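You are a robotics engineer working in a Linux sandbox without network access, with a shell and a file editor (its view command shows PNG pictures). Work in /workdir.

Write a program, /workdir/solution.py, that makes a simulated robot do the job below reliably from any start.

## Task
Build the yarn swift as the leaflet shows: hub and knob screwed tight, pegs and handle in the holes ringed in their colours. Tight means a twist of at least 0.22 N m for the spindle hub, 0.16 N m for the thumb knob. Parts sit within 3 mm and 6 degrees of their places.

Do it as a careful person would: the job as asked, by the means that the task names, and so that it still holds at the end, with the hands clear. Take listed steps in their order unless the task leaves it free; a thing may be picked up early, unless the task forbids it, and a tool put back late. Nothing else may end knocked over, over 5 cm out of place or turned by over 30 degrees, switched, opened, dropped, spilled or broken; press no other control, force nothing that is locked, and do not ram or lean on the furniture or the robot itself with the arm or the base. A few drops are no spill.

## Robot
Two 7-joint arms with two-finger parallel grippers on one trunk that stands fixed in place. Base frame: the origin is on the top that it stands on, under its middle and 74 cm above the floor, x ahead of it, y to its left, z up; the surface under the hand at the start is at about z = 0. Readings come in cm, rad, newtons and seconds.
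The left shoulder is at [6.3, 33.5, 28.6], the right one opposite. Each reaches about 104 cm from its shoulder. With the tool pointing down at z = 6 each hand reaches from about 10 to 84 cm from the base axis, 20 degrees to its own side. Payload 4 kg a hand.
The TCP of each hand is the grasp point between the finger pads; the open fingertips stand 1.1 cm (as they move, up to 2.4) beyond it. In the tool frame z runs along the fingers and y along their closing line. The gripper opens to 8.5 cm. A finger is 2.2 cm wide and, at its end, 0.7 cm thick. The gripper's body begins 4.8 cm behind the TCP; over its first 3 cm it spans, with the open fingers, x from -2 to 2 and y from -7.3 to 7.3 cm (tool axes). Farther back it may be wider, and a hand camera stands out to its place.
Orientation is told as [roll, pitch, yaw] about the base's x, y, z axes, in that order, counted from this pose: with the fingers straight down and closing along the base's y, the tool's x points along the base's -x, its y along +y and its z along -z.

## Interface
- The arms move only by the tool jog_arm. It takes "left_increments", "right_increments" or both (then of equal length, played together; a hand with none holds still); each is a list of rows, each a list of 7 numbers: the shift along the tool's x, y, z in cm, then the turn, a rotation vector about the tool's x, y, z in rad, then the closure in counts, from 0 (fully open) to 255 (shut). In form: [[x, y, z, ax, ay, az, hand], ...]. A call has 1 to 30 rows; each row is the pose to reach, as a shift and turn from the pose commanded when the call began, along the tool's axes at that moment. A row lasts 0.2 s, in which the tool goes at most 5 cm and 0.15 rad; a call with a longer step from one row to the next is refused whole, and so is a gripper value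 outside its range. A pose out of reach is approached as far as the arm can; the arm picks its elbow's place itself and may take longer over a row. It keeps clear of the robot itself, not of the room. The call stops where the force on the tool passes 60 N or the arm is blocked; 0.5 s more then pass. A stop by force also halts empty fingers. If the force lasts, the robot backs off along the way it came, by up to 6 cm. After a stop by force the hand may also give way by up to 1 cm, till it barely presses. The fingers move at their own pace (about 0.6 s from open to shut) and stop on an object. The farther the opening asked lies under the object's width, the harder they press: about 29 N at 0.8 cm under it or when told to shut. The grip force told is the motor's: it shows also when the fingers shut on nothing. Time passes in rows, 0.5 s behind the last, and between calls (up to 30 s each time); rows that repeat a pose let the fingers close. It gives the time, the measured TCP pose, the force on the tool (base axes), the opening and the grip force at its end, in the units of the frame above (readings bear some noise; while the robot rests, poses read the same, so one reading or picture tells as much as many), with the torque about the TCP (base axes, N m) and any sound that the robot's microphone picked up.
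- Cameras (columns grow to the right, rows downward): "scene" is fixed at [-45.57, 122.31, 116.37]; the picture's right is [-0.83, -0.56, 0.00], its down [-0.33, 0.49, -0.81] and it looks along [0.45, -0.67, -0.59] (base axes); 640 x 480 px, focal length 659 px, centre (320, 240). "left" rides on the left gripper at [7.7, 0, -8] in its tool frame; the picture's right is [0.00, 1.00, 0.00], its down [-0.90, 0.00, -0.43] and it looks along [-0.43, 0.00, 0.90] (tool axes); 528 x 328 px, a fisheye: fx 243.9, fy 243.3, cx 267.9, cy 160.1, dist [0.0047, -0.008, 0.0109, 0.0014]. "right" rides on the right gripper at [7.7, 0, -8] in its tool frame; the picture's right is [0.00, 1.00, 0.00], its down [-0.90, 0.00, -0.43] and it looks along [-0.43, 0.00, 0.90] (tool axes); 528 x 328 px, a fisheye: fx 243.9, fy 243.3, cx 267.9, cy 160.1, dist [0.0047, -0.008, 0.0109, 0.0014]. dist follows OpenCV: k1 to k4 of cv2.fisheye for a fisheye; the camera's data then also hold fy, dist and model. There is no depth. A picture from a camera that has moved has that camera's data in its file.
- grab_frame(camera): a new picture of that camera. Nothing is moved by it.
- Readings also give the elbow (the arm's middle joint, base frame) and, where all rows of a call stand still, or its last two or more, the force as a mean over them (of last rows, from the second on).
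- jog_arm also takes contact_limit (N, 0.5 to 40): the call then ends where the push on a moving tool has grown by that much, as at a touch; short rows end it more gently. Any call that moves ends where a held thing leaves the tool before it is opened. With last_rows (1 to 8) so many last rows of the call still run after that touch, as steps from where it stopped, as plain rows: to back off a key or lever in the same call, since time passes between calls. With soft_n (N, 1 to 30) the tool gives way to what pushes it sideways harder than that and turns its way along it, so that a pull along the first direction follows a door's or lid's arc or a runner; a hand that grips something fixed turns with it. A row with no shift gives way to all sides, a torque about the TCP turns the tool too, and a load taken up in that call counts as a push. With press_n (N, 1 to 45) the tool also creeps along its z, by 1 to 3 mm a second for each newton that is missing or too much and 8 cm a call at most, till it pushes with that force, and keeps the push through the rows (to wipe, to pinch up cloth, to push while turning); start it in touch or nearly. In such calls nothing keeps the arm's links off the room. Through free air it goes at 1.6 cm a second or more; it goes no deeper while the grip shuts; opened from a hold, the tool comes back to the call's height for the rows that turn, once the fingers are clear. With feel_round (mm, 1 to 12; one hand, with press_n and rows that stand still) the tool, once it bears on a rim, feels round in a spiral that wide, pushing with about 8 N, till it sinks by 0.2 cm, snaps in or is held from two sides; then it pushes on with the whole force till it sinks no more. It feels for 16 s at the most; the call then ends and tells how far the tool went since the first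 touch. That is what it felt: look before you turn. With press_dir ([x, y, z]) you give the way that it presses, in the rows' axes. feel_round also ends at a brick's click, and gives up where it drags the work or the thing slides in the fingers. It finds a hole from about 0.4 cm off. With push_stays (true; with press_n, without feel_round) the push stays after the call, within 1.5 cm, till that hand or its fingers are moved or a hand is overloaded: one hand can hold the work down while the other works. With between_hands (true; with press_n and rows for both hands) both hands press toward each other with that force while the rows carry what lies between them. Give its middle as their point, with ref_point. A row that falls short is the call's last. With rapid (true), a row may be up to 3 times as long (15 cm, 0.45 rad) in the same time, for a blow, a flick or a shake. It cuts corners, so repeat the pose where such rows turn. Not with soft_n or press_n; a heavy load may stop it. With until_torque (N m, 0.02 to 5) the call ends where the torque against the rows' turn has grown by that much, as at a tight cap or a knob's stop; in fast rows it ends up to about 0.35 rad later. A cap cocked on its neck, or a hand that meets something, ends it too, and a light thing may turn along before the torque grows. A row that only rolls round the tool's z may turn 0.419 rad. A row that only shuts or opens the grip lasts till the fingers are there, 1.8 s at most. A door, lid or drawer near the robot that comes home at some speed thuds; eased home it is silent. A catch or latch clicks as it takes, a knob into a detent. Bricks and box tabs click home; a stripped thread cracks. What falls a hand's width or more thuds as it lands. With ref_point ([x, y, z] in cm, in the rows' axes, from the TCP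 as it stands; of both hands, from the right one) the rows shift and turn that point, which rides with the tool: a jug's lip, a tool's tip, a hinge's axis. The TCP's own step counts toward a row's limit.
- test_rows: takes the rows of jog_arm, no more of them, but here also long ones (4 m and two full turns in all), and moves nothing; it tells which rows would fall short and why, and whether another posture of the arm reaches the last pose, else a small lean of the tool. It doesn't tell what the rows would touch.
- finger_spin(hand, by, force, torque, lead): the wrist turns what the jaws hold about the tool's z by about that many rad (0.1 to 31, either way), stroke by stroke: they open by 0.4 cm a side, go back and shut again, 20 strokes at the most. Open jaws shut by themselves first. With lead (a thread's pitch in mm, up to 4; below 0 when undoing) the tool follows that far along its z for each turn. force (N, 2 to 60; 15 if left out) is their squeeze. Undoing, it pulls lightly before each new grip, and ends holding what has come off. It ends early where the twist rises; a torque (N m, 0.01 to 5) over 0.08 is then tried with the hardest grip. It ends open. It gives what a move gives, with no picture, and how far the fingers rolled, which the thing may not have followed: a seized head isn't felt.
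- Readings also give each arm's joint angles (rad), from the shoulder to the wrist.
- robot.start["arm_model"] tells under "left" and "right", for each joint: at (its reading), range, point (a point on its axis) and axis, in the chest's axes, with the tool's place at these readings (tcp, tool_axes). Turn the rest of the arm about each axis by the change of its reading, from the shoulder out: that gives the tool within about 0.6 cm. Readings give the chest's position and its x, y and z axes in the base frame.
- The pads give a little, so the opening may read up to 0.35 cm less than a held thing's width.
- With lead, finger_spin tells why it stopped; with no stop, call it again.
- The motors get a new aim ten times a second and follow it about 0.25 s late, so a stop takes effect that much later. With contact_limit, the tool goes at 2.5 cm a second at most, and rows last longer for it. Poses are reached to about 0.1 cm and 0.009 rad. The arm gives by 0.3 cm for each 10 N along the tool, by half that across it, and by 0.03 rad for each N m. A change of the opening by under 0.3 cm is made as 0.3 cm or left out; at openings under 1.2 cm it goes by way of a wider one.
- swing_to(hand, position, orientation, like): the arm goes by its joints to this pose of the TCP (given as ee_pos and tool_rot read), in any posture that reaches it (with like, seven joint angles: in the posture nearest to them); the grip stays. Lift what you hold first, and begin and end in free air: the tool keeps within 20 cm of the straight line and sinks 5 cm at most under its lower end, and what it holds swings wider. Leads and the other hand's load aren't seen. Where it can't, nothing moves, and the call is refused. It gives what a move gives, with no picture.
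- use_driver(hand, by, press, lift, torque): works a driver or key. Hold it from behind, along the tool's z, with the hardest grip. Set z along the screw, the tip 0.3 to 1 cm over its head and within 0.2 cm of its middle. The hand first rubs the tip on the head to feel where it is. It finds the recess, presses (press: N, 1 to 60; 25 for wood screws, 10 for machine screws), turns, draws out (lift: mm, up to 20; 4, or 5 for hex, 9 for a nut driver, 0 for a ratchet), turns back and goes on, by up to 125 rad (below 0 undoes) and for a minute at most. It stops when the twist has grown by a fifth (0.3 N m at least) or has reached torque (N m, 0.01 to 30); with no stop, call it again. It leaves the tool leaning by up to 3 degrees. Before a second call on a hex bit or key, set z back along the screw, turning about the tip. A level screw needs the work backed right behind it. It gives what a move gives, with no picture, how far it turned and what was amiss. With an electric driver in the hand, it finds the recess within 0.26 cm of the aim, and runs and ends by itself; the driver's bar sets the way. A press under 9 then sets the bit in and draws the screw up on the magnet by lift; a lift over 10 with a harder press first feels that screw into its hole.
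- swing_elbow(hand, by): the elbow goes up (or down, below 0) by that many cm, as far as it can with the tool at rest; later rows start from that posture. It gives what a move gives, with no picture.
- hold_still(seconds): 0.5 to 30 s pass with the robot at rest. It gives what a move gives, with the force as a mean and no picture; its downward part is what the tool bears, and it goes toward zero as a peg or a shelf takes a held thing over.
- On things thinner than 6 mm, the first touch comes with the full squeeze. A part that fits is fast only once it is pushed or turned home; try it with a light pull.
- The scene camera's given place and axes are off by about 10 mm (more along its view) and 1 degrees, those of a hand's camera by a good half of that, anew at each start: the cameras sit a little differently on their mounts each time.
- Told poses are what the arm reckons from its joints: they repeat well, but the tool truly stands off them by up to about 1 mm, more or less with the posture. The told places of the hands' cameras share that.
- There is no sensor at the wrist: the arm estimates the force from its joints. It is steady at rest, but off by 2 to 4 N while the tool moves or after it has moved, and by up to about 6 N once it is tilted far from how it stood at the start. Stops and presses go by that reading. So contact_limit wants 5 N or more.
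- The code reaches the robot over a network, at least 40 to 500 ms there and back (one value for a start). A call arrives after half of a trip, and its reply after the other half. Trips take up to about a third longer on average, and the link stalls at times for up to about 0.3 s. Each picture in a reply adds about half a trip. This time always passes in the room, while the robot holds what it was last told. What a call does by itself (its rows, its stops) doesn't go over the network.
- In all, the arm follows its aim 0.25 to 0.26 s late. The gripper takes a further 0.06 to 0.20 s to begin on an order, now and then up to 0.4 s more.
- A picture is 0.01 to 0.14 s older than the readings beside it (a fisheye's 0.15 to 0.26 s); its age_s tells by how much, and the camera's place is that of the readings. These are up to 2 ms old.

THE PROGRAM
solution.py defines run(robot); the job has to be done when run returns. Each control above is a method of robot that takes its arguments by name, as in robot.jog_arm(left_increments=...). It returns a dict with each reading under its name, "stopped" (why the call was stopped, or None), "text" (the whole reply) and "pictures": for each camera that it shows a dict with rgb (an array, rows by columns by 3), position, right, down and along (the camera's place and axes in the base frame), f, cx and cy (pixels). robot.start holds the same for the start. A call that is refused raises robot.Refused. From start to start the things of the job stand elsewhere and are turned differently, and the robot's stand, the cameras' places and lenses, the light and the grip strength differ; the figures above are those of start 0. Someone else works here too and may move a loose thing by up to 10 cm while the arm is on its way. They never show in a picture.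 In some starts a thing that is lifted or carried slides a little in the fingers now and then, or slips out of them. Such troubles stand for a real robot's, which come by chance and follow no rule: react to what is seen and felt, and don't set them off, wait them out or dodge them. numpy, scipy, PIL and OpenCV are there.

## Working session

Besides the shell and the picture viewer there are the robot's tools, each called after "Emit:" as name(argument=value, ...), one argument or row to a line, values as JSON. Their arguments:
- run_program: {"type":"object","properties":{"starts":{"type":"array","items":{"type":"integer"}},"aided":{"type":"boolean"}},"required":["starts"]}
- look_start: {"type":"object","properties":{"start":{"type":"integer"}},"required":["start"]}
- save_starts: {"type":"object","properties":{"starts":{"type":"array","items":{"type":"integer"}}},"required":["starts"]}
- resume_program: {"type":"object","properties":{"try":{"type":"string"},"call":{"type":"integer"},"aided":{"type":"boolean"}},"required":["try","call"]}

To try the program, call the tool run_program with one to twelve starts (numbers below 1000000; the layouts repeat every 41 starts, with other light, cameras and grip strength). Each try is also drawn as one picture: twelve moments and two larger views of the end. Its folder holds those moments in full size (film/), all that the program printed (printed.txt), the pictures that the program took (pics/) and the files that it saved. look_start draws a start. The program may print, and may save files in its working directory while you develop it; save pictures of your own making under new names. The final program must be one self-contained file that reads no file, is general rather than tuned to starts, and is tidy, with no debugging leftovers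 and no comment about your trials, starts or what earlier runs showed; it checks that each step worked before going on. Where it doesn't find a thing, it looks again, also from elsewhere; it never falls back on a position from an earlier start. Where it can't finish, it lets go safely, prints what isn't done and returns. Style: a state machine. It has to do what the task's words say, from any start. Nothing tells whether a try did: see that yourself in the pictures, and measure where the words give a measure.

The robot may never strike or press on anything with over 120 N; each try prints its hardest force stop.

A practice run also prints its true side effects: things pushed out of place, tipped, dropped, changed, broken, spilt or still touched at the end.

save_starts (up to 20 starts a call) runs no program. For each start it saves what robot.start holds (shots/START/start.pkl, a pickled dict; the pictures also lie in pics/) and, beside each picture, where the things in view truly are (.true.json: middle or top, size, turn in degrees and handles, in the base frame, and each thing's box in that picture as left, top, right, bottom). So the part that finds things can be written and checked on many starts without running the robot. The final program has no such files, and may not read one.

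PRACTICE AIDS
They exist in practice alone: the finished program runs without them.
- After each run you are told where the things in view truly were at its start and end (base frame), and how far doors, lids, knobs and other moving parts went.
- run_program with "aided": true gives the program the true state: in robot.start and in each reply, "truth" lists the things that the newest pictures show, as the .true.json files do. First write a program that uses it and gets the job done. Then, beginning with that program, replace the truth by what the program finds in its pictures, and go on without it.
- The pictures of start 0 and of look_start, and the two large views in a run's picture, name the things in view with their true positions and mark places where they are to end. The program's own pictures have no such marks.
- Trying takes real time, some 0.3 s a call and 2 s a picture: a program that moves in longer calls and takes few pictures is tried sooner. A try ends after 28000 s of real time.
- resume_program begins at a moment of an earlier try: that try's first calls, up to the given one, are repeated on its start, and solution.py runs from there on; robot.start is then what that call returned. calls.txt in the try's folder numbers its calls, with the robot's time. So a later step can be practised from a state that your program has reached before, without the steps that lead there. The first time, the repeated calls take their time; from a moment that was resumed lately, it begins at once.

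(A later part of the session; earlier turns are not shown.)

Emit:
run_program(
  starts=[43,125,82,85,87,91,94,96,101,105,108,110],
  aided=true,
)

```text
start 43: the program ran to its end; ended at 1245 s after 804 calls; force stops 0; side effects: none; picture: runs/035_start43/film.png
truly, at the start (base frame, cm): studded foot bar middle [39.9, -16.4, 2.1], turned -101.0 degrees; cross foot bar middle [21.7, -2.0, 1.4], turned 47.0 degrees; bearing ring middle [32.6, 26.6, 0.4], turned 146.0 degrees; bearing ring middle [8.7, 16.1, 0.4], turned -96.0 degrees; lower arm middle [13.0, -2.3, 1.1], turned -137.0 degrees; upper arm middle [49.9, -34.1, 1.1], turned 52.0 degrees; skein peg middle [67.2, -37.1, 5.8], turned 60.0 degrees; skein peg middle [69.4, -33.2, 5.8], turned 60.0 degrees; skein peg middle [71.7, -29.3, 5.8], turned 60.0 degrees; skein peg middle [73.9, -25.4, 5.8], turned 60.0 degrees; winding handle middle [61.9, -48.3, 2.7], turned -130.0 degrees; spindle hub middle [19.1, -16.8, 1.8], turned -96.0 degrees; thumb knob middle [30.2, -36.7, 1.2], turned 26.0 degrees; yarn swift leaflet middle [58.2, 5.5, 13.3], turned -45.0 degrees; peg block middle [69.4, -33.2, 1.2], turned -30.0 degrees
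truly, at the end (base frame, cm): studded foot bar middle [38.6, -17.2, 2.1], turned 176.0 degrees; cross foot bar middle [38.6, -17.2, 1.4], turned 87.0 degrees; bearing ring middle [38.6, -17.2, 6.1], turned 87.0 degrees; bearing ring middle [38.6, -17.2, 9.1], turned -163.0 degrees; lower arm middle [38.6, -17.2, 7.6], turned -3.0 degrees; upper arm middle [38.7, -17.2, 7.6], turned 87.0 degrees; skein peg middle [38.0, -29.7, 12.1], turned 74.0 degrees; skein peg middle [26.1, -16.6, 12.1], turned 101.0 degrees; skein peg middle [51.1, -17.8, 12.1], turned 78.0 degrees; winding handle middle [39.5, 1.4, 10.0], turned 72.0 degrees; spindle hub middle [38.6, -17.2, 6.7], turned 7.0 degrees; thumb knob middle [38.6, -17.2, 10.7], turned -4.0 degrees
INSERT: the thumb knob slipped out of the fingers
INSERT: injected drop didn't fall
SET_DOWN: the skein peg met something 1.1 cm above the table
CARRY: the skein peg slipped out of the fingers
CARRY: the winding handle slipped out of the fingers
The yarn swift is built.

start 125: the program ran to its end; ended at 1278 s after 828 calls; force stops 0; side effects: none; picture: runs/035_start125/film.png
truly, at the start (base frame, cm): studded foot bar middle [39.9, -16.4, 2.1], turned -101.0 degrees; cross foot bar middle [21.7, -2.0, 1.4], turned 47.0 degrees; bearing ring middle [32.6, 26.6, 0.4], turned 146.0 degrees; bearing ring middle [8.7, 16.1, 0.4], turned -96.0 degrees; lower arm middle [13.0, -2.3, 1.1], turned -137.0 degrees; upper arm middle [49.9, -34.1, 1.1], turned 52.0 degrees; skein peg middle [67.2, -37.0, 5.8], turned 60.0 degrees; skein peg middle [69.4, -33.2, 5.8], turned 60.0 degrees; skein peg middle [71.7, -29.3, 5.8], turned 60.0 degrees; skein peg middle [73.9, -25.4, 5.8], turned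 60.0 degrees; winding handle middle [61.9, -48.3, 2.7], turned -130.0 degrees; spindle hub middle [19.1, -16.8, 1.8], turned -96.0 degrees; thumb knob middle [30.2, -36.7, 1.2], turned 26.0 degrees; yarn swift leaflet middle [58.2, 5.5, 13.3], turned -45.0 degrees; peg block middle [69.4, -33.2, 1.2], turned -30.0 degrees
truly, at the end (base frame, cm): studded foot bar middle [39.4, -16.0, 2.1], turned -178.0 degrees; cross foot bar middle [39.4, -16.0, 1.4], turned 93.0 degrees; bearing ring middle [39.4, -16.0, 9.1], turned -128.0 degrees; lower arm middle [39.4, -16.0, 7.6], turned 3.0 degrees; upper arm middle [39.4, -16.0, 7.6], turned 93.0 degrees; skein peg middle [40.0, -28.5, 12.1], turned 36.0 degrees; skein peg middle [26.9, -16.5, 12.1], turned 90.0 degrees; skein peg middle [51.9, -15.4, 12.1], turned 75.0 degrees; winding handle middle [38.5, 2.6, 10.0], turned -69.0 degrees; thumb knob middle [39.4, -16.0, 10.7], turned 74.0 degrees
CARRY: the bearing ring slipped out of the fingers
INSERT: the lower arm slipped out of the fingers
CARRY: the bearing ring slipped out of the fingers
INSERT: injected drop didn't fall
The yarn swift is built.

start 82: the program ran to its end; ended at 1267 s after 714 calls; force stops 0; side effects: none; picture: runs/035_start82/film.png
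truly, at the start (base frame, cm): studded foot bar middle [25.3, -2.8, 2.1], turned -14.0 degrees; cross foot bar middle [31.9, 12.0, 1.4], turned -162.0 degrees; bearing ring middle [50.9, 36.4, 0.4], turned 87.0 degrees; bearing ring middle [17.7, 36.9, 0.4], turned 12.0 degrees; lower arm middle [35.7, 29.6, 1.1], turned 179.0 degrees; upper arm middle [28.6, -20.1, 1.1], turned -16.0 degrees; skein peg middle [28.7, -31.2, 5.8], turned 2.0 degrees; skein peg middle [33.2, -31.1, 5.8], turned 2.0 degrees; skein peg middle [37.7, -30.9, 5.8], turned 2.0 degrees; skein peg middle [42.2, -30.8, 5.8], turned 2.0 degrees; winding handle middle [17.9, -33.0, 2.7], turned 123.0 degrees; spindle hub middle [40.5, 43.2, 1.8], turned 40.0 degrees; thumb knob middle [24.0, -41.6, 1.2], turned 84.0 degrees; yarn swift leaflet middle [65.6, 1.3, 13.3], turned -87.0 degrees; peg block middle [33.2, -31.1, 1.2], turned -88.0 degrees
truly, at the end (base frame, cm): studded foot bar middle [33.0, -1.7, 2.1], turned -33.0 degrees; cross foot bar middle [33.0, -1.7, 1.4], turned -122.0 degrees; bearing ring middle [33.0, -1.7, 9.1], turned -35.0 degrees; lower arm middle [33.0, -1.7, 7.6], turned 148.0 degrees; upper arm middle [33.0, -1.7, 7.6], turned 58.0 degrees; skein peg middle [22.4, 4.9, 12.1], turned 59.0 degrees; skein peg middle [43.6, -8.4, 12.1], turned 30.0 degrees; skein peg middle [39.6, 8.9, 12.1], turned 47.0 degrees; skein peg middle [26.4, -12.3, 12.1], turned -96.0 degrees; winding handle middle [42.8, 14.1, 10.0], turned 180.0 degrees; spindle hub middle [33.0, -1.7, 6.7], turned 143.0 degrees; thumb knob middle [33.0, -1.7, 10.7], turned -163.0 degrees; yarn cone middle [34.0, 94.5, 3.2], turned 0.0 degrees
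CARRY: the studded foot bar slipped out of the fingers
CARRY: the upper arm slipped out of the fingers
CARRY: the skein peg slipped out of the fingers
CARRY: the skein peg slipped out of the fingers
The yarn swift is built.

start 85: the program ran to its end; ended at 1292 s after 730 calls; force stops 0; side effects: none; picture: runs/035_start85/film.png
truly, at the start (base frame, cm): studded foot bar middle [32.8, -0.3, 2.1], turned -84.0 degrees; cross foot bar middle [45.5, 0.8, 1.4], turned 113.0 degrees; bearing ring middle [13.3, 38.7, 0.4], turned -152.0 degrees; bearing ring middle [20.7, 5.5, 0.4], turned 118.0 degrees; lower arm middle [25.0, 19.7, 1.1], turned 176.0 degrees; upper arm middle [44.5, -22.7, 1.1], turned -3.0 degrees; skein peg middle [30.0, -33.0, 5.8], turned 0.0 degrees; skein peg middle [34.5, -33.0, 5.8], turned 0.0 degrees; skein peg middle [39.0, -33.0, 5.8], turned 0.0 degrees; skein peg middle [43.5, -33.0, 5.8], turned 0.0 degrees; winding handle middle [42.8, -15.0, 2.7], turned 73.0 degrees; spindle hub middle [24.7, 32.0, 1.8], turned -92.0 degrees; thumb knob middle [34.4, -42.1, 1.2], turned -72.0 degrees; yarn swift leaflet middle [65.4, 3.9, 13.3], turned -92.0 degrees; peg block middle [34.5, -33.0, 1.2], turned -90.0 degrees
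truly, at the end (base frame, cm): studded foot bar middle [18.3, -5.7, 2.1], turned -176.0 degrees; cross foot bar middle [18.2, -5.7, 1.4], turned 94.0 degrees; bearing ring middle [18.2, -5.7, 9.1], turned 122.0 degrees; lower arm middle [18.2, -5.7, 7.6], turned -175.0 degrees; upper arm middle [18.2, -5.7, 7.6], turned 95.0 degrees; skein peg middle [30.7, -4.7, 12.1], turned 43.0 degrees; skein peg middle [5.8, -6.7, 12.1], turned 87.0 degrees; skein peg middle [17.0, 6.8, 12.1], turned 60.0 degrees; skein peg middle [19.3, -18.1, 12.1], turned 58.0 degrees; winding handle middle [16.5, 12.9, 10.0], turned 24.0 degrees; spindle hub middle [18.3, -5.7, 6.7], turned 94.0 degrees; thumb knob middle [18.3, -5.7, 10.7], turned 4.0 degrees; felt needle pad middle [28.5, 86.0, 0.8], turned 0.0 degrees; yarn cone middle [25.5, 94.5, 3.2], turned 0.0 degrees; yarn cone middle [34.0, 94.5, 3.2], turned 0.0 degrees
CARRY: the lower arm slipped out of the fingers
INSERT: the upper arm slipped out of the fingers
INSERT: the bearing ring slipped out of the fingers
CARRY: the winding handle slipped out of the fingers
INSERT: the winding handle has turned too far in the fingers
The yarn swift is built.

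start 87: the program ran to its end; ended at 1116 s after 652 calls; force stops 0; side effects: none; picture: runs/035_start87/film.png
truly, at the start (base frame, cm): studded foot bar middle [37.8, 4.6, 2.1], turned -159.0 degrees; cross foot bar middle [31.1, 29.0, 1.4], turned 170.0 degrees; bearing ring middle [17.0, 51.5, 0.4], turned 99.0 degrees; bearing ring middle [32.6, 49.1, 0.4], turned -99.0 degrees; lower arm middle [30.5, 42.2, 1.1], turned 5.0 degrees; upper arm middle [32.4, -8.7, 1.1], turned -174.0 degrees; skein peg middle [36.3, -21.6, 5.8], turned -3.0 degrees; skein peg middle [40.8, -21.8, 5.8], turned -3.0 degrees; skein peg middle [45.3, -22.0, 5.8], turned -3.0 degrees; skein peg middle [49.8, -22.2, 5.8], turned -3.0 degrees; winding handle middle [32.0, -31.9, 2.7], turned -93.0 degrees; spindle hub middle [16.1, 15.4, 1.8], turned -161.0 degrees; thumb knob middle [41.4, 18.8, 1.2], turned -49.0 degrees; peg block middle [40.8, -21.8, 1.2], turned -93.0 degrees; yarn swift leaflet middle [65.2, 8.9, 13.3], turned -90.0 degrees
truly, at the end (base frame, cm): studded foot bar middle [28.0, 9.6, 2.1], turned -176.0 degrees; cross foot bar middle [28.0, 9.5, 1.4], turned 94.0 degrees; bearing ring middle [28.0, 9.5, 9.1], turned -5.0 degrees; lower arm middle [28.0, 9.5, 7.6], turned 4.0 degrees; upper arm middle [28.0, 9.5, 7.6], turned -87.0 degrees; skein peg middle [40.5, 10.4, 12.1], turned 24.0 degrees; skein peg middle [15.5, 8.6, 12.1], turned 61.0 degrees; skein peg middle [28.7, -3.0, 12.1], turned 33.0 degrees; skein peg middle [27.2, 22.0, 12.1], turned 37.0 degrees; winding handle middle [29.1, -9.1, 10.0], turned -64.0 degrees; spindle hub middle [28.0, 9.6, 6.7], turned 82.0 degrees; thumb knob middle [28.0, 9.6, 10.7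], turned -77.0 degrees
CARRY: the cross foot bar slipped out of the fingers
INSERT: the thumb knob slipped out of the fingers
CARRY: the skein peg slipped out of the fingers
CARRY: the winding handle slipped out of the fingers
The yarn swift is built.

start 91: the program ran to its end; ended at 1503 s after 826 calls; force stops 2, the hardest at 85 N; side effects: none; picture: runs/035_start91/film.png
truly, at the start (base frame, cm): studded foot bar middle [22.1, -11.6, 2.1], turned 16.0 degrees; cross foot bar middle [48.5, -3.7, 1.4], turned 92.0 degrees; bearing ring middle [30.5, 1.3, 0.4], turned 109.0 degrees; bearing ring middle [36.7, 28.4, 0.4], turned -80.0 degrees; lower arm middle [25.7, 18.9, 1.1], turned -7.0 degrees; upper arm middle [36.0, -37.1, 1.1], turned 2.0 degrees; skein peg middle [30.9, -44.2, 5.8], turned -5.0 degrees; skein peg middle [35.4, -44.6, 5.8], turned -5.0 degrees; skein peg middle [39.9, -44.9, 5.8], turned -5.0 degrees; skein peg middle [44.4, -45.3, 5.8], turned -5.0 degrees; winding handle middle [47.0, -30.0, 2.7], turned 22.0 degrees; spindle hub middle [22.9, 29.6, 1.8], turned -151.0 degrees; thumb knob middle [41.2, -20.7, 1.2], turned 122.0 degrees; peg block middle [35.4, -44.6, 1.2], turned -95.0 degrees; yarn swift leaflet middle [63.6, 2.8, 13.3], turned -88.0 degrees
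truly, at the end (base frame, cm): studded foot bar middle [10.5, -4.2, 2.1], turned 25.0 degrees; cross foot bar middle [10.4, -4.2, 1.4], turned 115.0 degrees; bearing ring middle [10.5, -4.2, 9.1], turned -170.0 degrees; lower arm middle [10.4, -4.2, 7.6], turned 116.0 degrees; upper arm middle [10.4, -4.2, 7.6], turned 25.0 degrees; skein peg middle [9.8, 23.2, 0.8], turned 161.0 degrees; skein peg middle [4.9, 7.0, 12.1], turned 84.0 degrees; skein peg middle [16.0, -15.4, 12.1], turned 39.0 degrees; skein peg middle [21.7, 1.1, 12.1], turned 81.0 degrees; winding handle middle [47.0, -30.0, 2.7], turned 22.0 degrees; spindle hub middle [10.5, -4.2, 6.7], turned 66.0 degrees; thumb knob middle [10.5, -4.2, 10.7], turned -146.0 degrees; felt needle pad middle [28.5, 76.0, 0.8], turned 0.0 degrees; yarn cone middle [34.0, 84.5, 3.2], turned 0.0 degrees; yarn cone middle [34.0, 93.0, 3.2], turned 0.0 degrees; peg block middle [35.4, -44.6, 1.2], turned -94.0 degrees
INSERT: the swift isn't where it stood
SET_DOWN: the arm stopped short (stopped in row 4 (right hand): the force on the tool passed its limit at 63 N (the readings are from after the stop); the commanded pose is now the measured one)
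CARRY: the arm stopped short (stopped in row 20 (right hand): the force on the tool passed its limit at 85 N (the readings are from after the stop); the commanded pose is now the measured one)
CARRY: the arm stopped short (stopped in row 8 (right hand): the held thing left the tool; the commanded pose is now the measured one)
RECOVER: the spindle hub slipped out of the fingers
CARRY: the lower arm slipped out of the fingers
INSERT: the bearing ring slipped out of the fingers
PICK: the fingers found 0.0 cm where the thumb knob is 3.4 cm wide
PICK: the thumb knob isn't where it was
INSERT: the skein peg slipped out of the fingers
CARRY: injected drop didn't fall
CARRY: the skein peg slipped out of the fingers
PLAN: found no way to take the skein peg
PLAN: found no way to take the skein peg
PLAN: found no way to take the skein peg
PLAN: found no way to take the skein peg
PLAN: found no way to take the skein peg
PLAN: found no way to take the skein peg
PLAN: found no way to take the skein peg
PLAN: found no way to take the skein peg
PLAN: found no way to take the skein peg
Not done: skein peg, winding handle

start 94: the program ran to its end; ended at 1183 s after 632 calls; force stops 0; side effects: none; picture: runs/035_start94/film.png
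truly, at the start (base frame, cm): studded foot bar middle [30.7, 4.8, 2.1], turned 165.0 degrees; cross foot bar middle [39.2, 20.5, 1.4], turned -8.0 degrees; bearing ring middle [45.4, 29.9, 0.4], turned -88.0 degrees; bearing ring middle [30.6, 31.9, 0.4], turned 162.0 degrees; lower arm middle [32.3, 38.9, 1.1], turned 1.0 degrees; upper arm middle [29.5, -11.9, 1.1], turned -168.0 degrees; skein peg middle [29.3, -25.3, 5.8], turned -20.0 degrees; skein peg middle [33.5, -26.8, 5.8], turned -20.0 degrees; skein peg middle [37.7, -28.3, 5.8], turned -20.0 degrees; skein peg middle [42.0, -29.8, 5.8], turned -20.0 degrees; winding handle middle [48.8, -29.5, 2.7], turned -127.0 degrees; spindle hub middle [21.8, 49.2, 1.8], turned -6.0 degrees; thumb knob middle [16.0, -27.5, 1.2], turned -68.0 degrees; yarn swift leaflet middle [64.8, 5.8, 13.3], turned -93.0 degrees; peg block middle [33.5, -26.8, 1.2], turned -110.0 degrees
truly, at the end (base frame, cm): studded foot bar middle [28.1, 7.6, 2.1], turned 6.0 degrees; cross foot bar middle [28.0, 7.6, 1.4], turned -84.0 degrees; bearing ring middle [28.1, 7.5, 9.1], turned -119.0 degrees; lower arm middle [28.1, 7.6, 7.6], turned 7.0 degrees; upper arm middle [28.1, 7.5, 7.6], turned -83.0 degrees; skein peg middle [40.5, 9.0, 12.1], turned 12.0 degrees; skein peg middle [15.6, 6.1, 12.1], turned -18.0 degrees; skein peg middle [29.5, -4.9, 12.1], turned -24.0 degrees; skein peg middle [26.7, 19.9, 12.1], turned 36.0 degrees; winding handle middle [30.3, -10.9, 10.0], turned -82.0 degrees; spindle hub middle [28.1, 7.5, 6.7], turned -69.0 degrees; thumb knob middle [28.1, 7.5, 10.7], turned 137.0 degrees; felt needle pad middle [28.5, 96.0, 0.8], turned 0.0 degrees
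CARRY: the studded foot bar slipped out of the fingers
CARRY: the spindle hub slipped out of the fingers
CARRY: the bearing ring slipped out of the fingers
CARRY: the thumb knob slipped out of the fingers
The yarn swift is built.

start 96: the program ran to its end; ended at 1265 s after 712 calls; force stops 0; side effects: none; picture: runs/035_start96/film.png
truly, at the start (base frame, cm): studded foot bar middle [37.8, -14.4, 2.1], turned -168.0 degrees; cross foot bar middle [26.8, 11.6, 1.4], turned 166.0 degrees; bearing ring middle [21.3, -1.0, 0.4], turned 92.0 degrees; bearing ring middle [48.7, 32.3, 0.4], turned -50.0 degrees; lower arm middle [34.0, 23.4, 1.1], turned 1.0 degrees; upper arm middle [40.5, -30.8, 1.1], turned 0.0 degrees; skein peg middle [26.0, -43.2, 5.8], turned 17.0 degrees; skein peg middle [30.3, -41.9, 5.8], turned 17.0 degrees; skein peg middle [34.7, -40.6, 5.8], turned 17.0 degrees; skein peg middle [39.0, -39.3, 5.8], turned 17.0 degrees; winding handle middle [37.5, -23.6, 2.7], turned -65.0 degrees; spindle hub middle [44.9, 0.2, 1.8], turned -99.0 degrees; thumb knob middle [22.6, -24.8, 1.2], turned 59.0 degrees; peg block middle [30.3, -41.9, 1.2], turned -73.0 degrees; yarn swift leaflet middle [65.9, -3.7, 13.3], turned -89.0 degrees
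truly, at the end (base frame, cm): studded foot bar middle [32.5, -1.1, 2.1], turned 139.0 degrees; cross foot bar middle [32.5, -1.0, 1.4], turned -131.0 degrees; bearing ring middle [32.5, -1.0, 9.1], turned -129.0 degrees; lower arm middle [32.6, -1.0, 7.6], turned -41.0 degrees; upper arm middle [32.6, -1.0, 7.6], turned 49.0 degrees; skein peg middle [41.9, -9.3, 12.1], turned 77.0 degrees; skein peg middle [23.2, 7.3, 12.1], turned 106.0 degrees; skein peg middle [40.8, 8.4, 12.1], turned 79.0 degrees; skein peg middle [24.3, -10.4, 12.1], turned 27.0 degrees; winding handle middle [44.8, 13.0, 10.0], turned 177.0 degrees; spindle hub middle [32.5, -1.1, 6.7], turned -144.0 degrees; thumb knob middle [32.5, -1.1, 10.7], turned 76.0 degrees; felt needle pad middle [28.5, 81.0, 0.8], turned 0.0 degrees; yarn cone middle [25.5, 89.5, 3.2], turned 0.0 degrees; yarn cone middle [34.0, 89.5, 3.2], turned 0.0 degrees; peg block middle [30.4, -41.9, 1.2], turned -74.0 degrees
CARRY: the studded foot bar slipped out of the fingers
CARRY: injected drop didn't fall
CARRY: the bearing ring slipped out of the fingers
CARRY: injected drop didn't fall
CARRY: the winding handle slipped out of the fingers
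The yarn swift is built.

start 101: the program ran to its end; ended at 1331 s after 675 calls; force stops 0; side effects: none; picture: runs/035_start101/film.png
truly, at the start (base frame, cm): studded foot bar middle [22.6, 12.9, 2.1], turned -89.0 degrees; cross foot bar middle [12.3, 2.1, 1.4], turned -81.0 degrees; bearing ring middle [15.4, 49.4, 0.4], turned -85.0 degrees; bearing ring middle [42.4, 34.0, 0.4], turned -72.0 degrees; lower arm middle [48.2, 44.1, 1.1], turned 169.0 degrees; upper arm middle [45.5, -4.8, 1.1], turned -91.0 degrees; skein peg middle [18.8, -20.5, 5.8], turned -15.0 degrees; skein peg middle [23.1, -21.7, 5.8], turned -15.0 degrees; skein peg middle [27.5, -22.9, 5.8], turned -15.0 degrees; skein peg middle [31.8, -24.1, 5.8], turned -15.0 degrees; winding handle middle [22.1, -34.8, 2.7], turned 55.0 degrees; spindle hub middle [38.0, 20.6, 1.8], turned 87.0 degrees; thumb knob middle [37.9, -30.8, 1.2], turned -41.0 degrees; yarn swift leaflet middle [60.2, 6.4, 13.3], turned -90.0 degrees; peg block middle [23.1, -21.7, 1.2], turned -105.0 degrees
truly, at the end (base frame, cm): studded foot bar middle [30.2, 10.3, 2.1], turned -53.0 degrees; cross foot bar middle [30.2, 10.3, 1.4], turned -144.0 degrees; lower arm middle [30.2, 10.3, 7.6], turned 126.0 degrees; upper arm middle [30.2, 10.3, 7.6], turned -144.0 degrees; skein peg middle [20.1, 3.0, 12.1], turned -13.0 degrees; skein peg middle [40.3, 17.6, 12.1], turned 25.0 degrees; skein peg middle [37.6, 0.2, 12.1], turned 3.0 degrees; skein peg middle [22.8, 20.4, 12.1], turned 25.0 degrees; winding handle middle [15.1, -0.6, 10.0], turned 123.0 degrees; thumb knob middle [30.2, 10.3, 10.7], turned 140.0 degrees
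CARRY: the studded foot bar slipped out of the fingers
CARRY: the lower arm slipped out of the fingers
CARRY: the skein peg slipped out of the fingers
CARRY: the winding handle slipped out of the fingers
The yarn swift is built.

start 105: the program ran to its end; ended at 1564 s after 794 calls; force stops 0; side effects: none; picture: runs/035_start105/film.png
truly, at the start (base frame, cm): studded foot bar middle [38.3, 6.2, 2.1], turned 2.0 degrees; cross foot bar middle [38.6, 25.2, 1.4], turned -1.0 degrees; bearing ring middle [15.8, 22.6, 0.4], turned -118.0 degrees; bearing ring middle [33.8, 48.5, 0.4], turned 68.0 degrees; lower arm middle [41.6, 40.2, 1.1], turned 9.0 degrees; upper arm middle [21.9, -17.0, 1.1], turned 178.0 degrees; skein peg middle [28.7, -25.3, 5.8], turned -19.0 degrees; skein peg middle [32.9, -26.8, 5.8], turned -19.0 degrees; skein peg middle [37.2, -28.2, 5.8], turned -19.0 degrees; skein peg middle [41.4, -29.7, 5.8], turned -19.0 degrees; winding handle middle [27.8, -2.5, 2.7], turned -28.0 degrees; spindle hub middle [11.8, 43.7, 1.8], turned 21.0 degrees; thumb knob middle [45.3, -8.3, 1.2], turned 43.0 degrees; yarn swift leaflet middle [64.5, 11.8, 13.3], turned -92.0 degrees; peg block middle [32.9, -26.8, 1.2], turned -109.0 degrees
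truly, at the end (base frame, cm): studded foot bar middle [25.1, 11.2, 2.1], turned -22.0 degrees; cross foot bar middle [25.1, 11.2, 1.4], turned 69.0 degrees; bearing ring middle [25.1, 11.2, 9.1], turned -11.0 degrees; lower arm middle [25.0, 11.2, 7.6], turned -21.0 degrees; upper arm middle [25.1, 11.2, 7.6], turned -111.0 degrees; skein peg middle [36.8, 6.8, 12.1], turned 36.0 degrees; skein peg middle [13.4, 15.6, 12.1], turned 80.0 degrees; skein peg middle [29.6, 22.8, 12.1], turned 28.0 degrees; skein peg middle [20.5, -0.5, 12.1], turned 103.0 degrees; winding handle middle [18.4, -6.2, 10.0], turned -1.0 degrees; spindle hub middle [25.1, 11.2, 6.7], turned -166.0 degrees; thumb knob middle [25.1, 11.2, 10.7], turned 33.0 degrees; felt needle pad middle [28.5, 96.0, 0.8], turned 0.0 degrees
PICK: the fingers found 0.0 cm where the spindle hub is 3.6 cm wide
PICK: the spindle hub isn't where it was
CARRY: the lower arm slipped out of the fingers
CARRY: the thumb knob slipped out of the fingers
CARRY: the skein peg slipped out of the fingers
CARRY: the skein peg slipped out of the fingers
The yarn swift is built.

start 108: the program ran to its end; ended at 1437 s after 768 calls; force stops 0; side effects: none; picture: runs/035_start108/film.png
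truly, at the start (base frame, cm): studded foot bar middle [27.2, 11.5, 2.1], turned 9.0 degrees; cross foot bar middle [31.3, 32.4, 1.4], turned -3.0 degrees; bearing ring middle [16.9, 46.3, 0.4], turned 30.0 degrees; bearing ring middle [37.7, 21.1, 0.4], turned 144.0 degrees; lower arm middle [36.2, 38.3, 1.1], turned -1.0 degrees; upper arm middle [50.8, -0.1, 1.1], turned 94.0 degrees; skein peg middle [30.1, -15.3, 5.8], turned -27.0 degrees; skein peg middle [34.1, -17.4, 5.8], turned -27.0 degrees; skein peg middle [38.1, -19.4, 5.8], turned -27.0 degrees; skein peg middle [42.1, -21.4, 5.8], turned -27.0 degrees; winding handle middle [15.9, -23.6, 2.7], turned 31.0 degrees; spindle hub middle [32.2, 47.3, 1.8], turned 147.0 degrees; thumb knob middle [31.8, -2.5, 1.2], turned 109.0 degrees; peg block middle [34.1, -17.4, 1.2], turned -117.0 degrees; yarn swift leaflet middle [65.1, 13.8, 13.3], turned -91.0 degrees
truly, at the end (base frame, cm): studded foot bar middle [26.4, 9.0, 2.1], turned 75.0 degrees; cross foot bar middle [26.4, 9.0, 1.4], turned -15.0 degrees; bearing ring middle [26.4, 9.0, 9.1], turned 144.0 degrees; lower arm middle [26.4, 9.0, 7.6], turned -104.0 degrees; upper arm middle [26.4, 9.0, 7.6], turned 166.0 degrees; skein peg middle [29.5, 21.1, 12.1], turned -3.0 degrees; skein peg middle [23.4, -3.1, 12.1], turned -32.0 degrees; skein peg middle [14.3, 12.0, 12.1], turned 19.0 degrees; skein peg middle [38.6, 5.9, 12.1], turned -3.0 degrees; winding handle middle [8.4, 13.6, 10.0], turned 168.0 degrees; spindle hub middle [26.4, 9.0, 6.7], turned 168.0 degrees; thumb knob middle [26.4, 9.0, 10.7], turned 141.0 degrees; felt needle pad middle [28.5, 96.0, 0.8], turned 0.0 degrees
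CARRY: the spindle hub slipped out of the fingers
INSERT: the bearing ring slipped out of the fingers
INSERT: the bearing ring slipped out of the fingers
CARRY: the winding handle slipped out of the fingers
The yarn swift is built.

start 110: the program ran to its end; ended at 835 s after 374 calls; force stops 0; side effects: none; picture: runs/035_start110/film.png
truly, at the start (base frame, cm): studded foot bar middle [36.7, 19.6, 2.1], turned -140.0 degrees; cross foot bar middle [29.4, 56.3, 1.4], turned 42.0 degrees; bearing ring middle [54.3, 50.5, 0.4], turned 96.0 degrees; bearing ring middle [47.9, 44.6, 0.4], turned 41.0 degrees; lower arm middle [32.5, 38.8, 1.1], turned -1.0 degrees; upper arm middle [28.9, -12.2, 1.1], turned -2.0 degrees; skein peg middle [26.1, -21.2, 5.8], turned -4.0 degrees; skein peg middle [30.6, -21.6, 5.8], turned -4.0 degrees; skein peg middle [35.1, -21.9, 5.8], turned -4.0 degrees; skein peg middle [39.6, -22.2, 5.8], turned -4.0 degrees; winding handle middle [33.3, -27.3, 2.7], turned 61.0 degrees; spindle hub middle [15.7, 12.7, 1.8], turned 14.0 degrees; thumb knob middle [35.0, -1.8, 1.2], turned 142.0 degrees; yarn swift leaflet middle [59.8, 13.4, 13.3], turned -88.0 degrees; peg block middle [30.6, -21.6, 1.2], turned -94.0 degrees
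truly, at the end (base frame, cm): studded foot bar middle [29.1, 14.3, 2.1], turned -111.0 degrees; cross foot bar middle [29.1, 14.2, 1.4], turned -21.0 degrees; bearing ring middle [29.1, 14.3, 6.1], turned -11.0 degrees; lower arm middle [41.8, 39.0, 1.1], turned -89.0 degrees; upper arm middle [28.9, -12.2, 1.1], turned -2.0 degrees; skein peg middle [26.1, -21.2, 5.8], turned -4.0 degrees; skein peg middle [30.6, -21.6, 5.8], turned -4.0 degrees; skein peg middle [35.1, -21.9, 5.8], turned -4.0 degrees; skein peg middle [39.6, -22.2, 5.8], turned -4.0 degrees; spindle hub middle [29.1, 14.3, 6.7], turned 42.0 degrees
CARRY: the studded foot bar slipped out of the fingers
CARRY: the spindle hub slipped out of the fingers
PICK: the fingers found 0.0 cm where the bearing ring is 3.1 cm wide
PICK: the bearing ring isn't where it was
INSERT: the lower arm isn't seen between the fingers
SET_DOWN: the lower arm isn't seen between the fingers
RECOVER: found no place to put the lower arm down
RECOVER: found no place to put the lower arm down
RECOVER: found no place to put the lower arm down
RECOVER: found no place to put the lower arm down
RECOVER: found no place to put the lower arm down
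RECOVER: found no place to put the lower arm down
RECOVER: found no place to put the lower arm down
Not done: lower arm, upper arm, bearing ring, thumb knob, skein peg, skein peg, skein peg, skein peg, winding handle
```

```bash
cd /workdir; ls; wc -l src/*; cat dev/lg.sh; cat dev/build.sh; cat dev/ps_a.txt | tail -30; ls -d tries/035* 2>/dev/null || find . -maxdepth 2 -name "035*"
```

```text
__pycache__
dev
pics
runs
shots
solution.py
src
start0
    99 src/a_head.py
   198 src/b_shapes.py
   294 src/c_vision.py
   249 src/d_find.py
   214 src/e_hand.py
   514 src/f_plan.py
   278 src/g_watch.py
   674 src/h_build.py
    74 src/z_dev.py
  2594 total
#!/bin/bash
# lg.sh run [from to]
cat /workdir/runs/$1/log.txt | sed -e 's/ tilt 0.0\/0//g' -e 's/  */ /g' | awk -v a=${2:-0} -v b=${3:-99999} '$1>=a && $1<=b' | cut -c1-200
#!/bin/bash
# build.sh final | build.sh [real_limit sim_limit troubles resume_run]
cd /workdir; if [ "$1" = final ]; then cat src/[a-h]_*.py | grep -v '# dev$' > solution.py; else cat src/[a-h]_*.py src/z_dev.py > solution.py
echo "LIMIT_REAL, LIMIT_SIM, LIMIT_TROUBLES, RESUME = ${1:-2400}, ${2:-1800}, ${3:-4}, '${4}'" >> solution.py; fi
python3 -m pyflakes solution.py 2>/dev/null | head; python3 -m py_compile solution.py; wc -l solution.py
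0 OK  880s/32 spind> DROPupper0 upper> TIP_ thumb> DROPskein0 TURN skein> TURN {'TIP_:upper': 6} 
1 BAD 577s/49 thumb> spind> spind> DROPlower1 DROPthumb1 TURN  {'PLAN: found no way to take the thumb knob': 8, 'Not done: thumb knob, skein peg, skein peg, skein peg, skein peg, winding handle': 1}
2 OK  804s/22 spind> DROPspind0 spind> DROPwindi0 TURN windi> TURN  
3 OK  780s/14 spind> DROPupper-1 upper> SLID upper> TIP_ upper> TIP_ DROPskein0  
4 OK  735s/28 thumb> spind> DROPbeari1 upper$10 DROPbeari1 TURN SHIF thumb> TURN  
5 OK  735s/13 DROPstudd0 studd> TIP_ spind> spind> DROPbeari1 {'TIP_:studd': 4} 
6 OK  766s/20 DROPcross1 spind> DROPskein0 skein> skein>  
7 OK  732s/24 thumb> spind> DROPthumb1 thumb> DROPskein0 TURN TURN  
8 BAD 477s/63 spind> DROPbeari1 thumb>  {'PLAN: found no way to take the bearing ring': 8, 'Not done: bearing ring, thumb knob, skein peg, skein peg, skein peg, skein peg, winding handle': 1}
9 OK  819s/25 spind> spind> upper$7 DROPthumb0 TURN thumb> DROPwindi0 TURN windi> TURN  
10 OK  727s/11 spind> spind> DROPlower1 DROPupper1  
11 OK  744s/13 DROPcross0 cross> TIP_ spind> DROPspind0 spind>  
12 OK  755s/35 spind> DROPbeari1 SHIF DROPskein0 skein>  
13 OK  759s/17 thumb> spind> spind> DROPupper1 DROPwindi0 windi> windi>  
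14 OK  714s/12 spind> DROPcross0 cross> TIP_ DROPskein0 {'PICK:cross': 2, 'TIP_:cross': 2} 
15 OK  674s/13 spind> DROPspind0 spind> spind> DROPbeari1  
16 OK  694s/12 spind> DROPspind0 spind> DROPbeari1  
17 OK  824s/35 spind> spind> DROPbeari1 windi> DROPskein0 windi> TURN skein> TURN  
18 OK  676s/10 spind> DROPskein0 DROPskein0  
19 OK  696s/17 spind> DROPlower1 DROPskein0 skein>  
20 OK  695s/12 DROPstudd1 spind> DROPbeari1  
21 BAD 706s/71 DROPskein0 DROPskein0 TURN SHIF TURN  {'PLAN: found no way to take the skein peg': 8, 'Not done: skein peg, skein peg, winding handle': 1}
22 OK  811s/30 spind> DROPskein0 skein> DROPwindi0 TURN windi> TURN  
23 OK  773s/12 spind> DROPspind0 spind> DROPlower-1 lower> TIP_ lower> TIP_  
24 OK  858s/27 spind> DROPthumb0 TURN SHIF thumb> thumb> DROPskein0 skein> TURN {'PICK:skein': 1} 
25 OK  715s/10 thumb> spind> DROPskein0 DROPskein0 skein$6  
26 OK  747s/39 spind> DROPthumb1 SHIF DROPskein0 SHIF skein> {'SHIF:thumb': 9, 'CARR:skein': 4} 
27 OK  863s/29 spind> spind> DROPlower1 lower> SLID DROPthumb0 TURN SHIF thumb> TURN  
28 OK  816s/26 DROPcross1 spind> DROPupper-1 upper> SLID upper> SLID upper> TIP_ upper> TIP_ {'TIP_:upper': 6} 
29 OK  722s/17 spind> spind> DROPthumb1 SHIF DROPskein0 {'PICK:skein': 2} 
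./runs/035_start108
./runs/035_start94
./runs/035_start105
./runs/035_start85
./runs/035_start101
./runs/035_start96
./runs/035_start43
./runs/035_start91
./runs/035_start125
./runs/035_start87
./runs/035_start110
./runs/035_start82
```

```bash
cd /workdir; dev/lg.sh 035_start110 | cut -c1-220 | tail -120
```

```text
 527.4 tighten 0.25 True 0.92 [29.4 14.14 5.86] [1.8 0.8 2.8] [-0.41 -0.44 0.31] 3.56
 527.4 [('studd', -116.0, 2.1), ('lower', -1.0, 1.1), ('spind', 37.0, 6.7), ('thumb', 142.0, 1.2)]
 527.4 CHECK spindle hub
 531.2 swift matched 0.73 like 0.82 [studded [ 0.02 0.01 -0.05] y0.1]
 531.2 sits spindle hub [-0.01 0.02 -0.18] matched 0.72 like 0.82 1.0 [spindle [ 0.02 0.04 -0.18] tilt 0.1/0]
 531.2 BUILT spindle hub
 531.2 PLAN bearing ring
 531.2 saved, call 256 real 724.43
 542.1 elbow right [-0.21 0.34 1.18 1.53 -0.31 1.48 -0.79] [-0.59 0.23 0.59 1.52 -0.12 1.43 -1. ] 2.2
 544.3 try bearing ring left 1.24 from [ 0.27 43.57 2.45 4.18 0. 0. ] to [-0.68 30.09 8.15 4.08 0. 0. ] open 4.9 True True
 544.3 PICK bearing ring
 550.8 confirm bearing ring matched 0.82 like 0.88 sight 1.0 moved [-0.2 -0.02] [bearing [-0.14 0.13 0. ] ]
 556.1 grasp off [-0.01 0.01 -0.02]
 557.5 TROUBLE PICK the fingers found 0.0 cm where the bearing ring is 3.1 cm wide 
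 557.5 RECOVER bearing ring
 561.1 SEARCH bearing ring
 561.1 PLAN bearing ring
 561.1 saved, call 270 real 754.05
 561.1 try bearing ring left 0.86 from [ 0.27 43.37 2.45 3.65 0. 0. ] to [-0.68 30.09 8.15 4.08 0. 0. ] open 4.9 True True
 561.1 PICK bearing ring
 567.0 confirm bearing ring matched 0.0 like 0.0 sight 1.0 moved [0. 0.] [bearing [-8.64 0.23 0. ] ]
 567.0 TROUBLE PICK the bearing ring isn't where it was 
 567.0 RECOVER bearing ring
 571.0 SEARCH bearing ring
 586.3 find fallen bearing ring 0 1.0 [56.32 44.71 0.4 ] [bearing [-0.08 0.21 0. ] ]
 586.3 settle bearing ring [1.04, 1.0]
 586.3 settled [56.32 44.71 0.4 ] [0. 0. 1.] [bearing [-0.08 0.21 0. ] ]
 586.3 PLAN bearing ring
 586.3 saved, call 287 real 781.83
 586.3 try bearing ring left 0.9 from [ 0.23 51.66 2.45 2.65 0. 0. ] to [-0.68 30.09 8.15 2.51 0. 0. ] open 4.9 True True
 586.3 PICK bearing ring
 593.6 confirm bearing ring matched 0.79 like 0.97 sight 1.0 moved [-0.03 -0.05] [bearing [-0.11 0.16 0. ] ]
 598.9 grasp off [0.01 0. 0.02]
 602.1 CARRY bearing ring
 611.1 INSERT bearing ring
 611.1 hold 1.58 1.58 slid [0.07 0.08 0.01] 0.25 [bearing [-0.06 0.05 -0.01] tilt 0.3/0]
 611.1 swift matched 0.68 like 0.83 [studded [-0.1 0.03 -0.05] y0.1]
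 611.1 swift matched 0.68 like 0.83 [studded [-0.1 0.03 -0.05] y0.1]
 613.6 hold 1.81 1.81 slid [ 0.01 0.04 -0.03] 0.23 [bearing [-0.05 0.05 0.09] tilt 0.4/0]
 613.6 swift matched 0.7 like 0.84 [studded [-0.12 0.04 -0.05] y0.2]
 615.7 over [ 0.02 -0. 5.27]
 621.1 lowered 0.01 [-1.3 0.8 0.5]
 621.1 CHECK bearing ring
 624.9 swift matched 0.68 like 0.85 [studded [-0.12 0.05 -0.05] y0.1]
 624.9 swift matched 0.67 like 0.85 [studded [-0.12 0.05 -0.05] y0.1]
 624.9 sits bearing ring [-0. -0.01 0.03] matched 0.95 like 0.85 0.58 [bearing [-0.12 0.03 0.03] ]
 624.9 BUILT bearing ring
 624.9 PLAN lower arm
 624.9 saved, call 308 real 829.76
 624.9 try lower arm left 0.7 from [ 0.25 23.94 2.91 2.88 -0.26 -0. ] to [-0.58 29.41 9.41 1.69 -0.26 -0. ] open 4.8 True True
 624.9 PICK lower arm
 631.6 confirm lower arm matched 0.98 like 0.97 sight 0.55 moved [-0.03 0.04] [lower [-0.15 0.06 0. ] y0.2]
 636.9 grasp off [-0.02 0.06 0. ]
 639.9 CARRY lower arm
 649.7 INSERT lower arm
 649.7 hold 1.85 1.85 slid [ 0.13 0.14 -0.11] -0.11 [lower [-0.08 0.04 0.02] y0.4 tilt 0.3/0]
 649.7 swift matched 1.0 like 0.85 [studded [-0.09 -0.03 -0.05] y0.1]
 652.1 hold 1.89 1.89 slid [-0.01 -0.02 -0.02] 0.02 [lower [-0.09 -0. 0.03] y-0.1 tilt 0.3/0]
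 652.1 swift matched 0.98 like 0.85 [studded [-0.07 -0.01 -0.05] y0.2]
 654.3 over [-0.05 -0.03 4.48]
 656.6 lowered 3.15 [-1.3 -0.1 -1.6]
 660.3 | ['the left tool went since the first touch: [0.02, 0.03, -0.46]', 'stopped in row 5 (left hand): it sank and bears again, or is held from two sides'] z 11.83 F [ 0. 0.3 -1. ]
 660.3 felt 2.51 [0.04 0.02]
 677.5 | ['the left tool went since the first touch: [-0.15, 0.2, -1.02]'] z 10.8 F [-3.7 -1.7 2.6]
 677.5 felt 1.48 [-0.12 0.25]
 680.5 hold 1.89 1.89 slid [ 0. 0.05 -0.07] 3.38 [lower [-0.17 0.03 0.07] y-0.4 tilt 3.4/4]
 680.5 swift matched 0.99 like 0.84 [studded [-0.12 -0. -0.05] y0.1]
 682.9 hold 1.9 1.9 slid [-0.01 -0.03 0.02] 0.02 [lower [-0.09 0.04 0.08] y-0.3 tilt 0.2/0]
 682.9 swift matched 1.0 like 0.85 [studded [-0.06 0.02 -0.05] y0.2]
 685.1 over [0.05 0.04 4.55]
 686.6 lowered 4.2 [ 0. 0.2 -3. ]
 691.9 | ['the left tool went since the first touch: [0.01, 0.12, -1.59]', 'stopped in row 5 (left hand): it sank and bears again, or is held from two sides'] z 11.72 F [ 0.1 0.5 -2.4]
 691.9 felt 2.48 [0.11 0.13]
 709.4 | ['the left tool went since the first touch: [-0.18, -0.23, -0.31]'] z 11.39 F [1.3 1.4 3.2]
 709.4 felt 2.15 [-0.07 -0.11]
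 712.3 hold 1.55 1.55 slid [-0.14 -0. -0.18] 7.18 [lower [-0.11 0.02 0.11] y0.1 tilt 7.5/8]
 712.3 swift matched 0.66 like 0.85 [studded [-0.06 0.07 -0.05] y-0.5]
 712.3 swift matched 1.0 like 0.84 [studded [-0.07 -0.01 -0.05] y-0.1]
 715.3 hold 1.67 1.67 slid [-0.01 -0.01 0.03] 0.12 [lower [-0.09 0.03 0.06] y0.1 tilt 0.2/0]
 715.3 swift matched 1.0 like 0.85 [studded [-0.06 0. -0.05] y-0.1]
 717.4 over [0.08 0.02 4.49]
 719.0 lowered 4.18 [ 1.1 0.4 -3.9]
 723.5 | ['the left tool went since the first touch: [-0.04, -0.17, -1.5]', 'stopped in row 5 (left hand): it sank and bears again, or is held from two sides'] z 11.42 F [ 0. -0.4 -2.5]
 723.5 felt 2.44 [ 0.03 -0.17]
 741.0 | ['the left tool went since the first touch: [0.04, 0.24, -0.31]'] z 11.09 F [-3.8 -4.6 5.2]
 741.0 felt 2.11 [0.08 0.08]
 743.8 hold 0.55 1.24 slid [ 0.98 -0.14 -0.56] 9.33 [lower [-0.39 -1.1 0.01] y-0.8 tilt 9.5/8]
 743.8 swift matched 0.97 like 0.67 [studded [-0.06 -0.06 -0.05] y0.5]
 747.5 hold 1.13 1.13 slid [ 0.01 -0.01 -0.06] -0.1 [lower [-0.44 -1.1 -0.13] y-0.7 tilt 0.3/2]
 747.5 swift matched 0.98 like 0.85 [studded [-0.02 -0.02 -0.05] y0.6]
 750.5 over [ 0.02 -0.04 4.48]
 752.2 lowered 3.95 [-0.7 0.5 -2.3]
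 756.3 | ['the left tool went since the first touch: [0.03, 0.13, -0.54]', 'stopped in row 5 (left hand): it sank and bears again, or is held from two sides'] z 11.93 F [-0.5 1.1 -2.4]
 756.3 felt 3.01 [0.08 0.14]
 773.8 | ['the left tool went since the first touch: [-0.05, 0.21, -0.05]'] z 11.85 F [-2.9 2.7 5.3]
 773.8 felt 2.93 [0.03 0.36]
 776.3 hold 0.49 0.49 slid [-0.16 -0.08 -0.25] -0.87 [lower [-0.38 -1.23 -0.6 ] y-0.7 tilt 1.5/7]
 776.3 TROUBLE INSERT the lower arm isn't seen between the fingers 
 776.3 RECOVER lower arm
 780.5 CARRY lower arm
 786.3 SET_DOWN lower arm
 786.3 gone? bearing ring 0.0 1.0 [bearing [-0.14 0.07 0. ] ]
 786.3 hold 0.26 0.26 slid [-0.34 -0.02 -0.59] -3.46 [lower [ 0.08 -1.39 -0.16] y-1.0 tilt 3.1/9]
 786.3 TROUBLE SET_DOWN the lower arm isn't seen between the fingers 
 786.3 RECOVER lower arm
 790.2 TROUBLE RECOVER found no place to put the lower arm down 
 790.2 RECOVER lower arm
 793.4 TROUBLE RECOVER found no place to put the lower arm down 
 793.4 RECOVER lower arm
 796.7 TROUBLE RECOVER found no place to put the lower arm down 
 796.7 RECOVER lower arm
 799.9 TROUBLE RECOVER found no place to put the lower arm down 
 799.9 RECOVER lower arm
 803.0 TROUBLE RECOVER found no place to put the lower arm down 
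 803.0 RECOVER lower arm
 806.2 TROUBLE RECOVER found no place to put the lower arm down 
 806.2 RECOVER lower arm
 809.4 TROUBLE RECOVER found no place to put the lower arm down 
 809.4 GIVE_UP lower arm
 835.0 END real 1368.61
```

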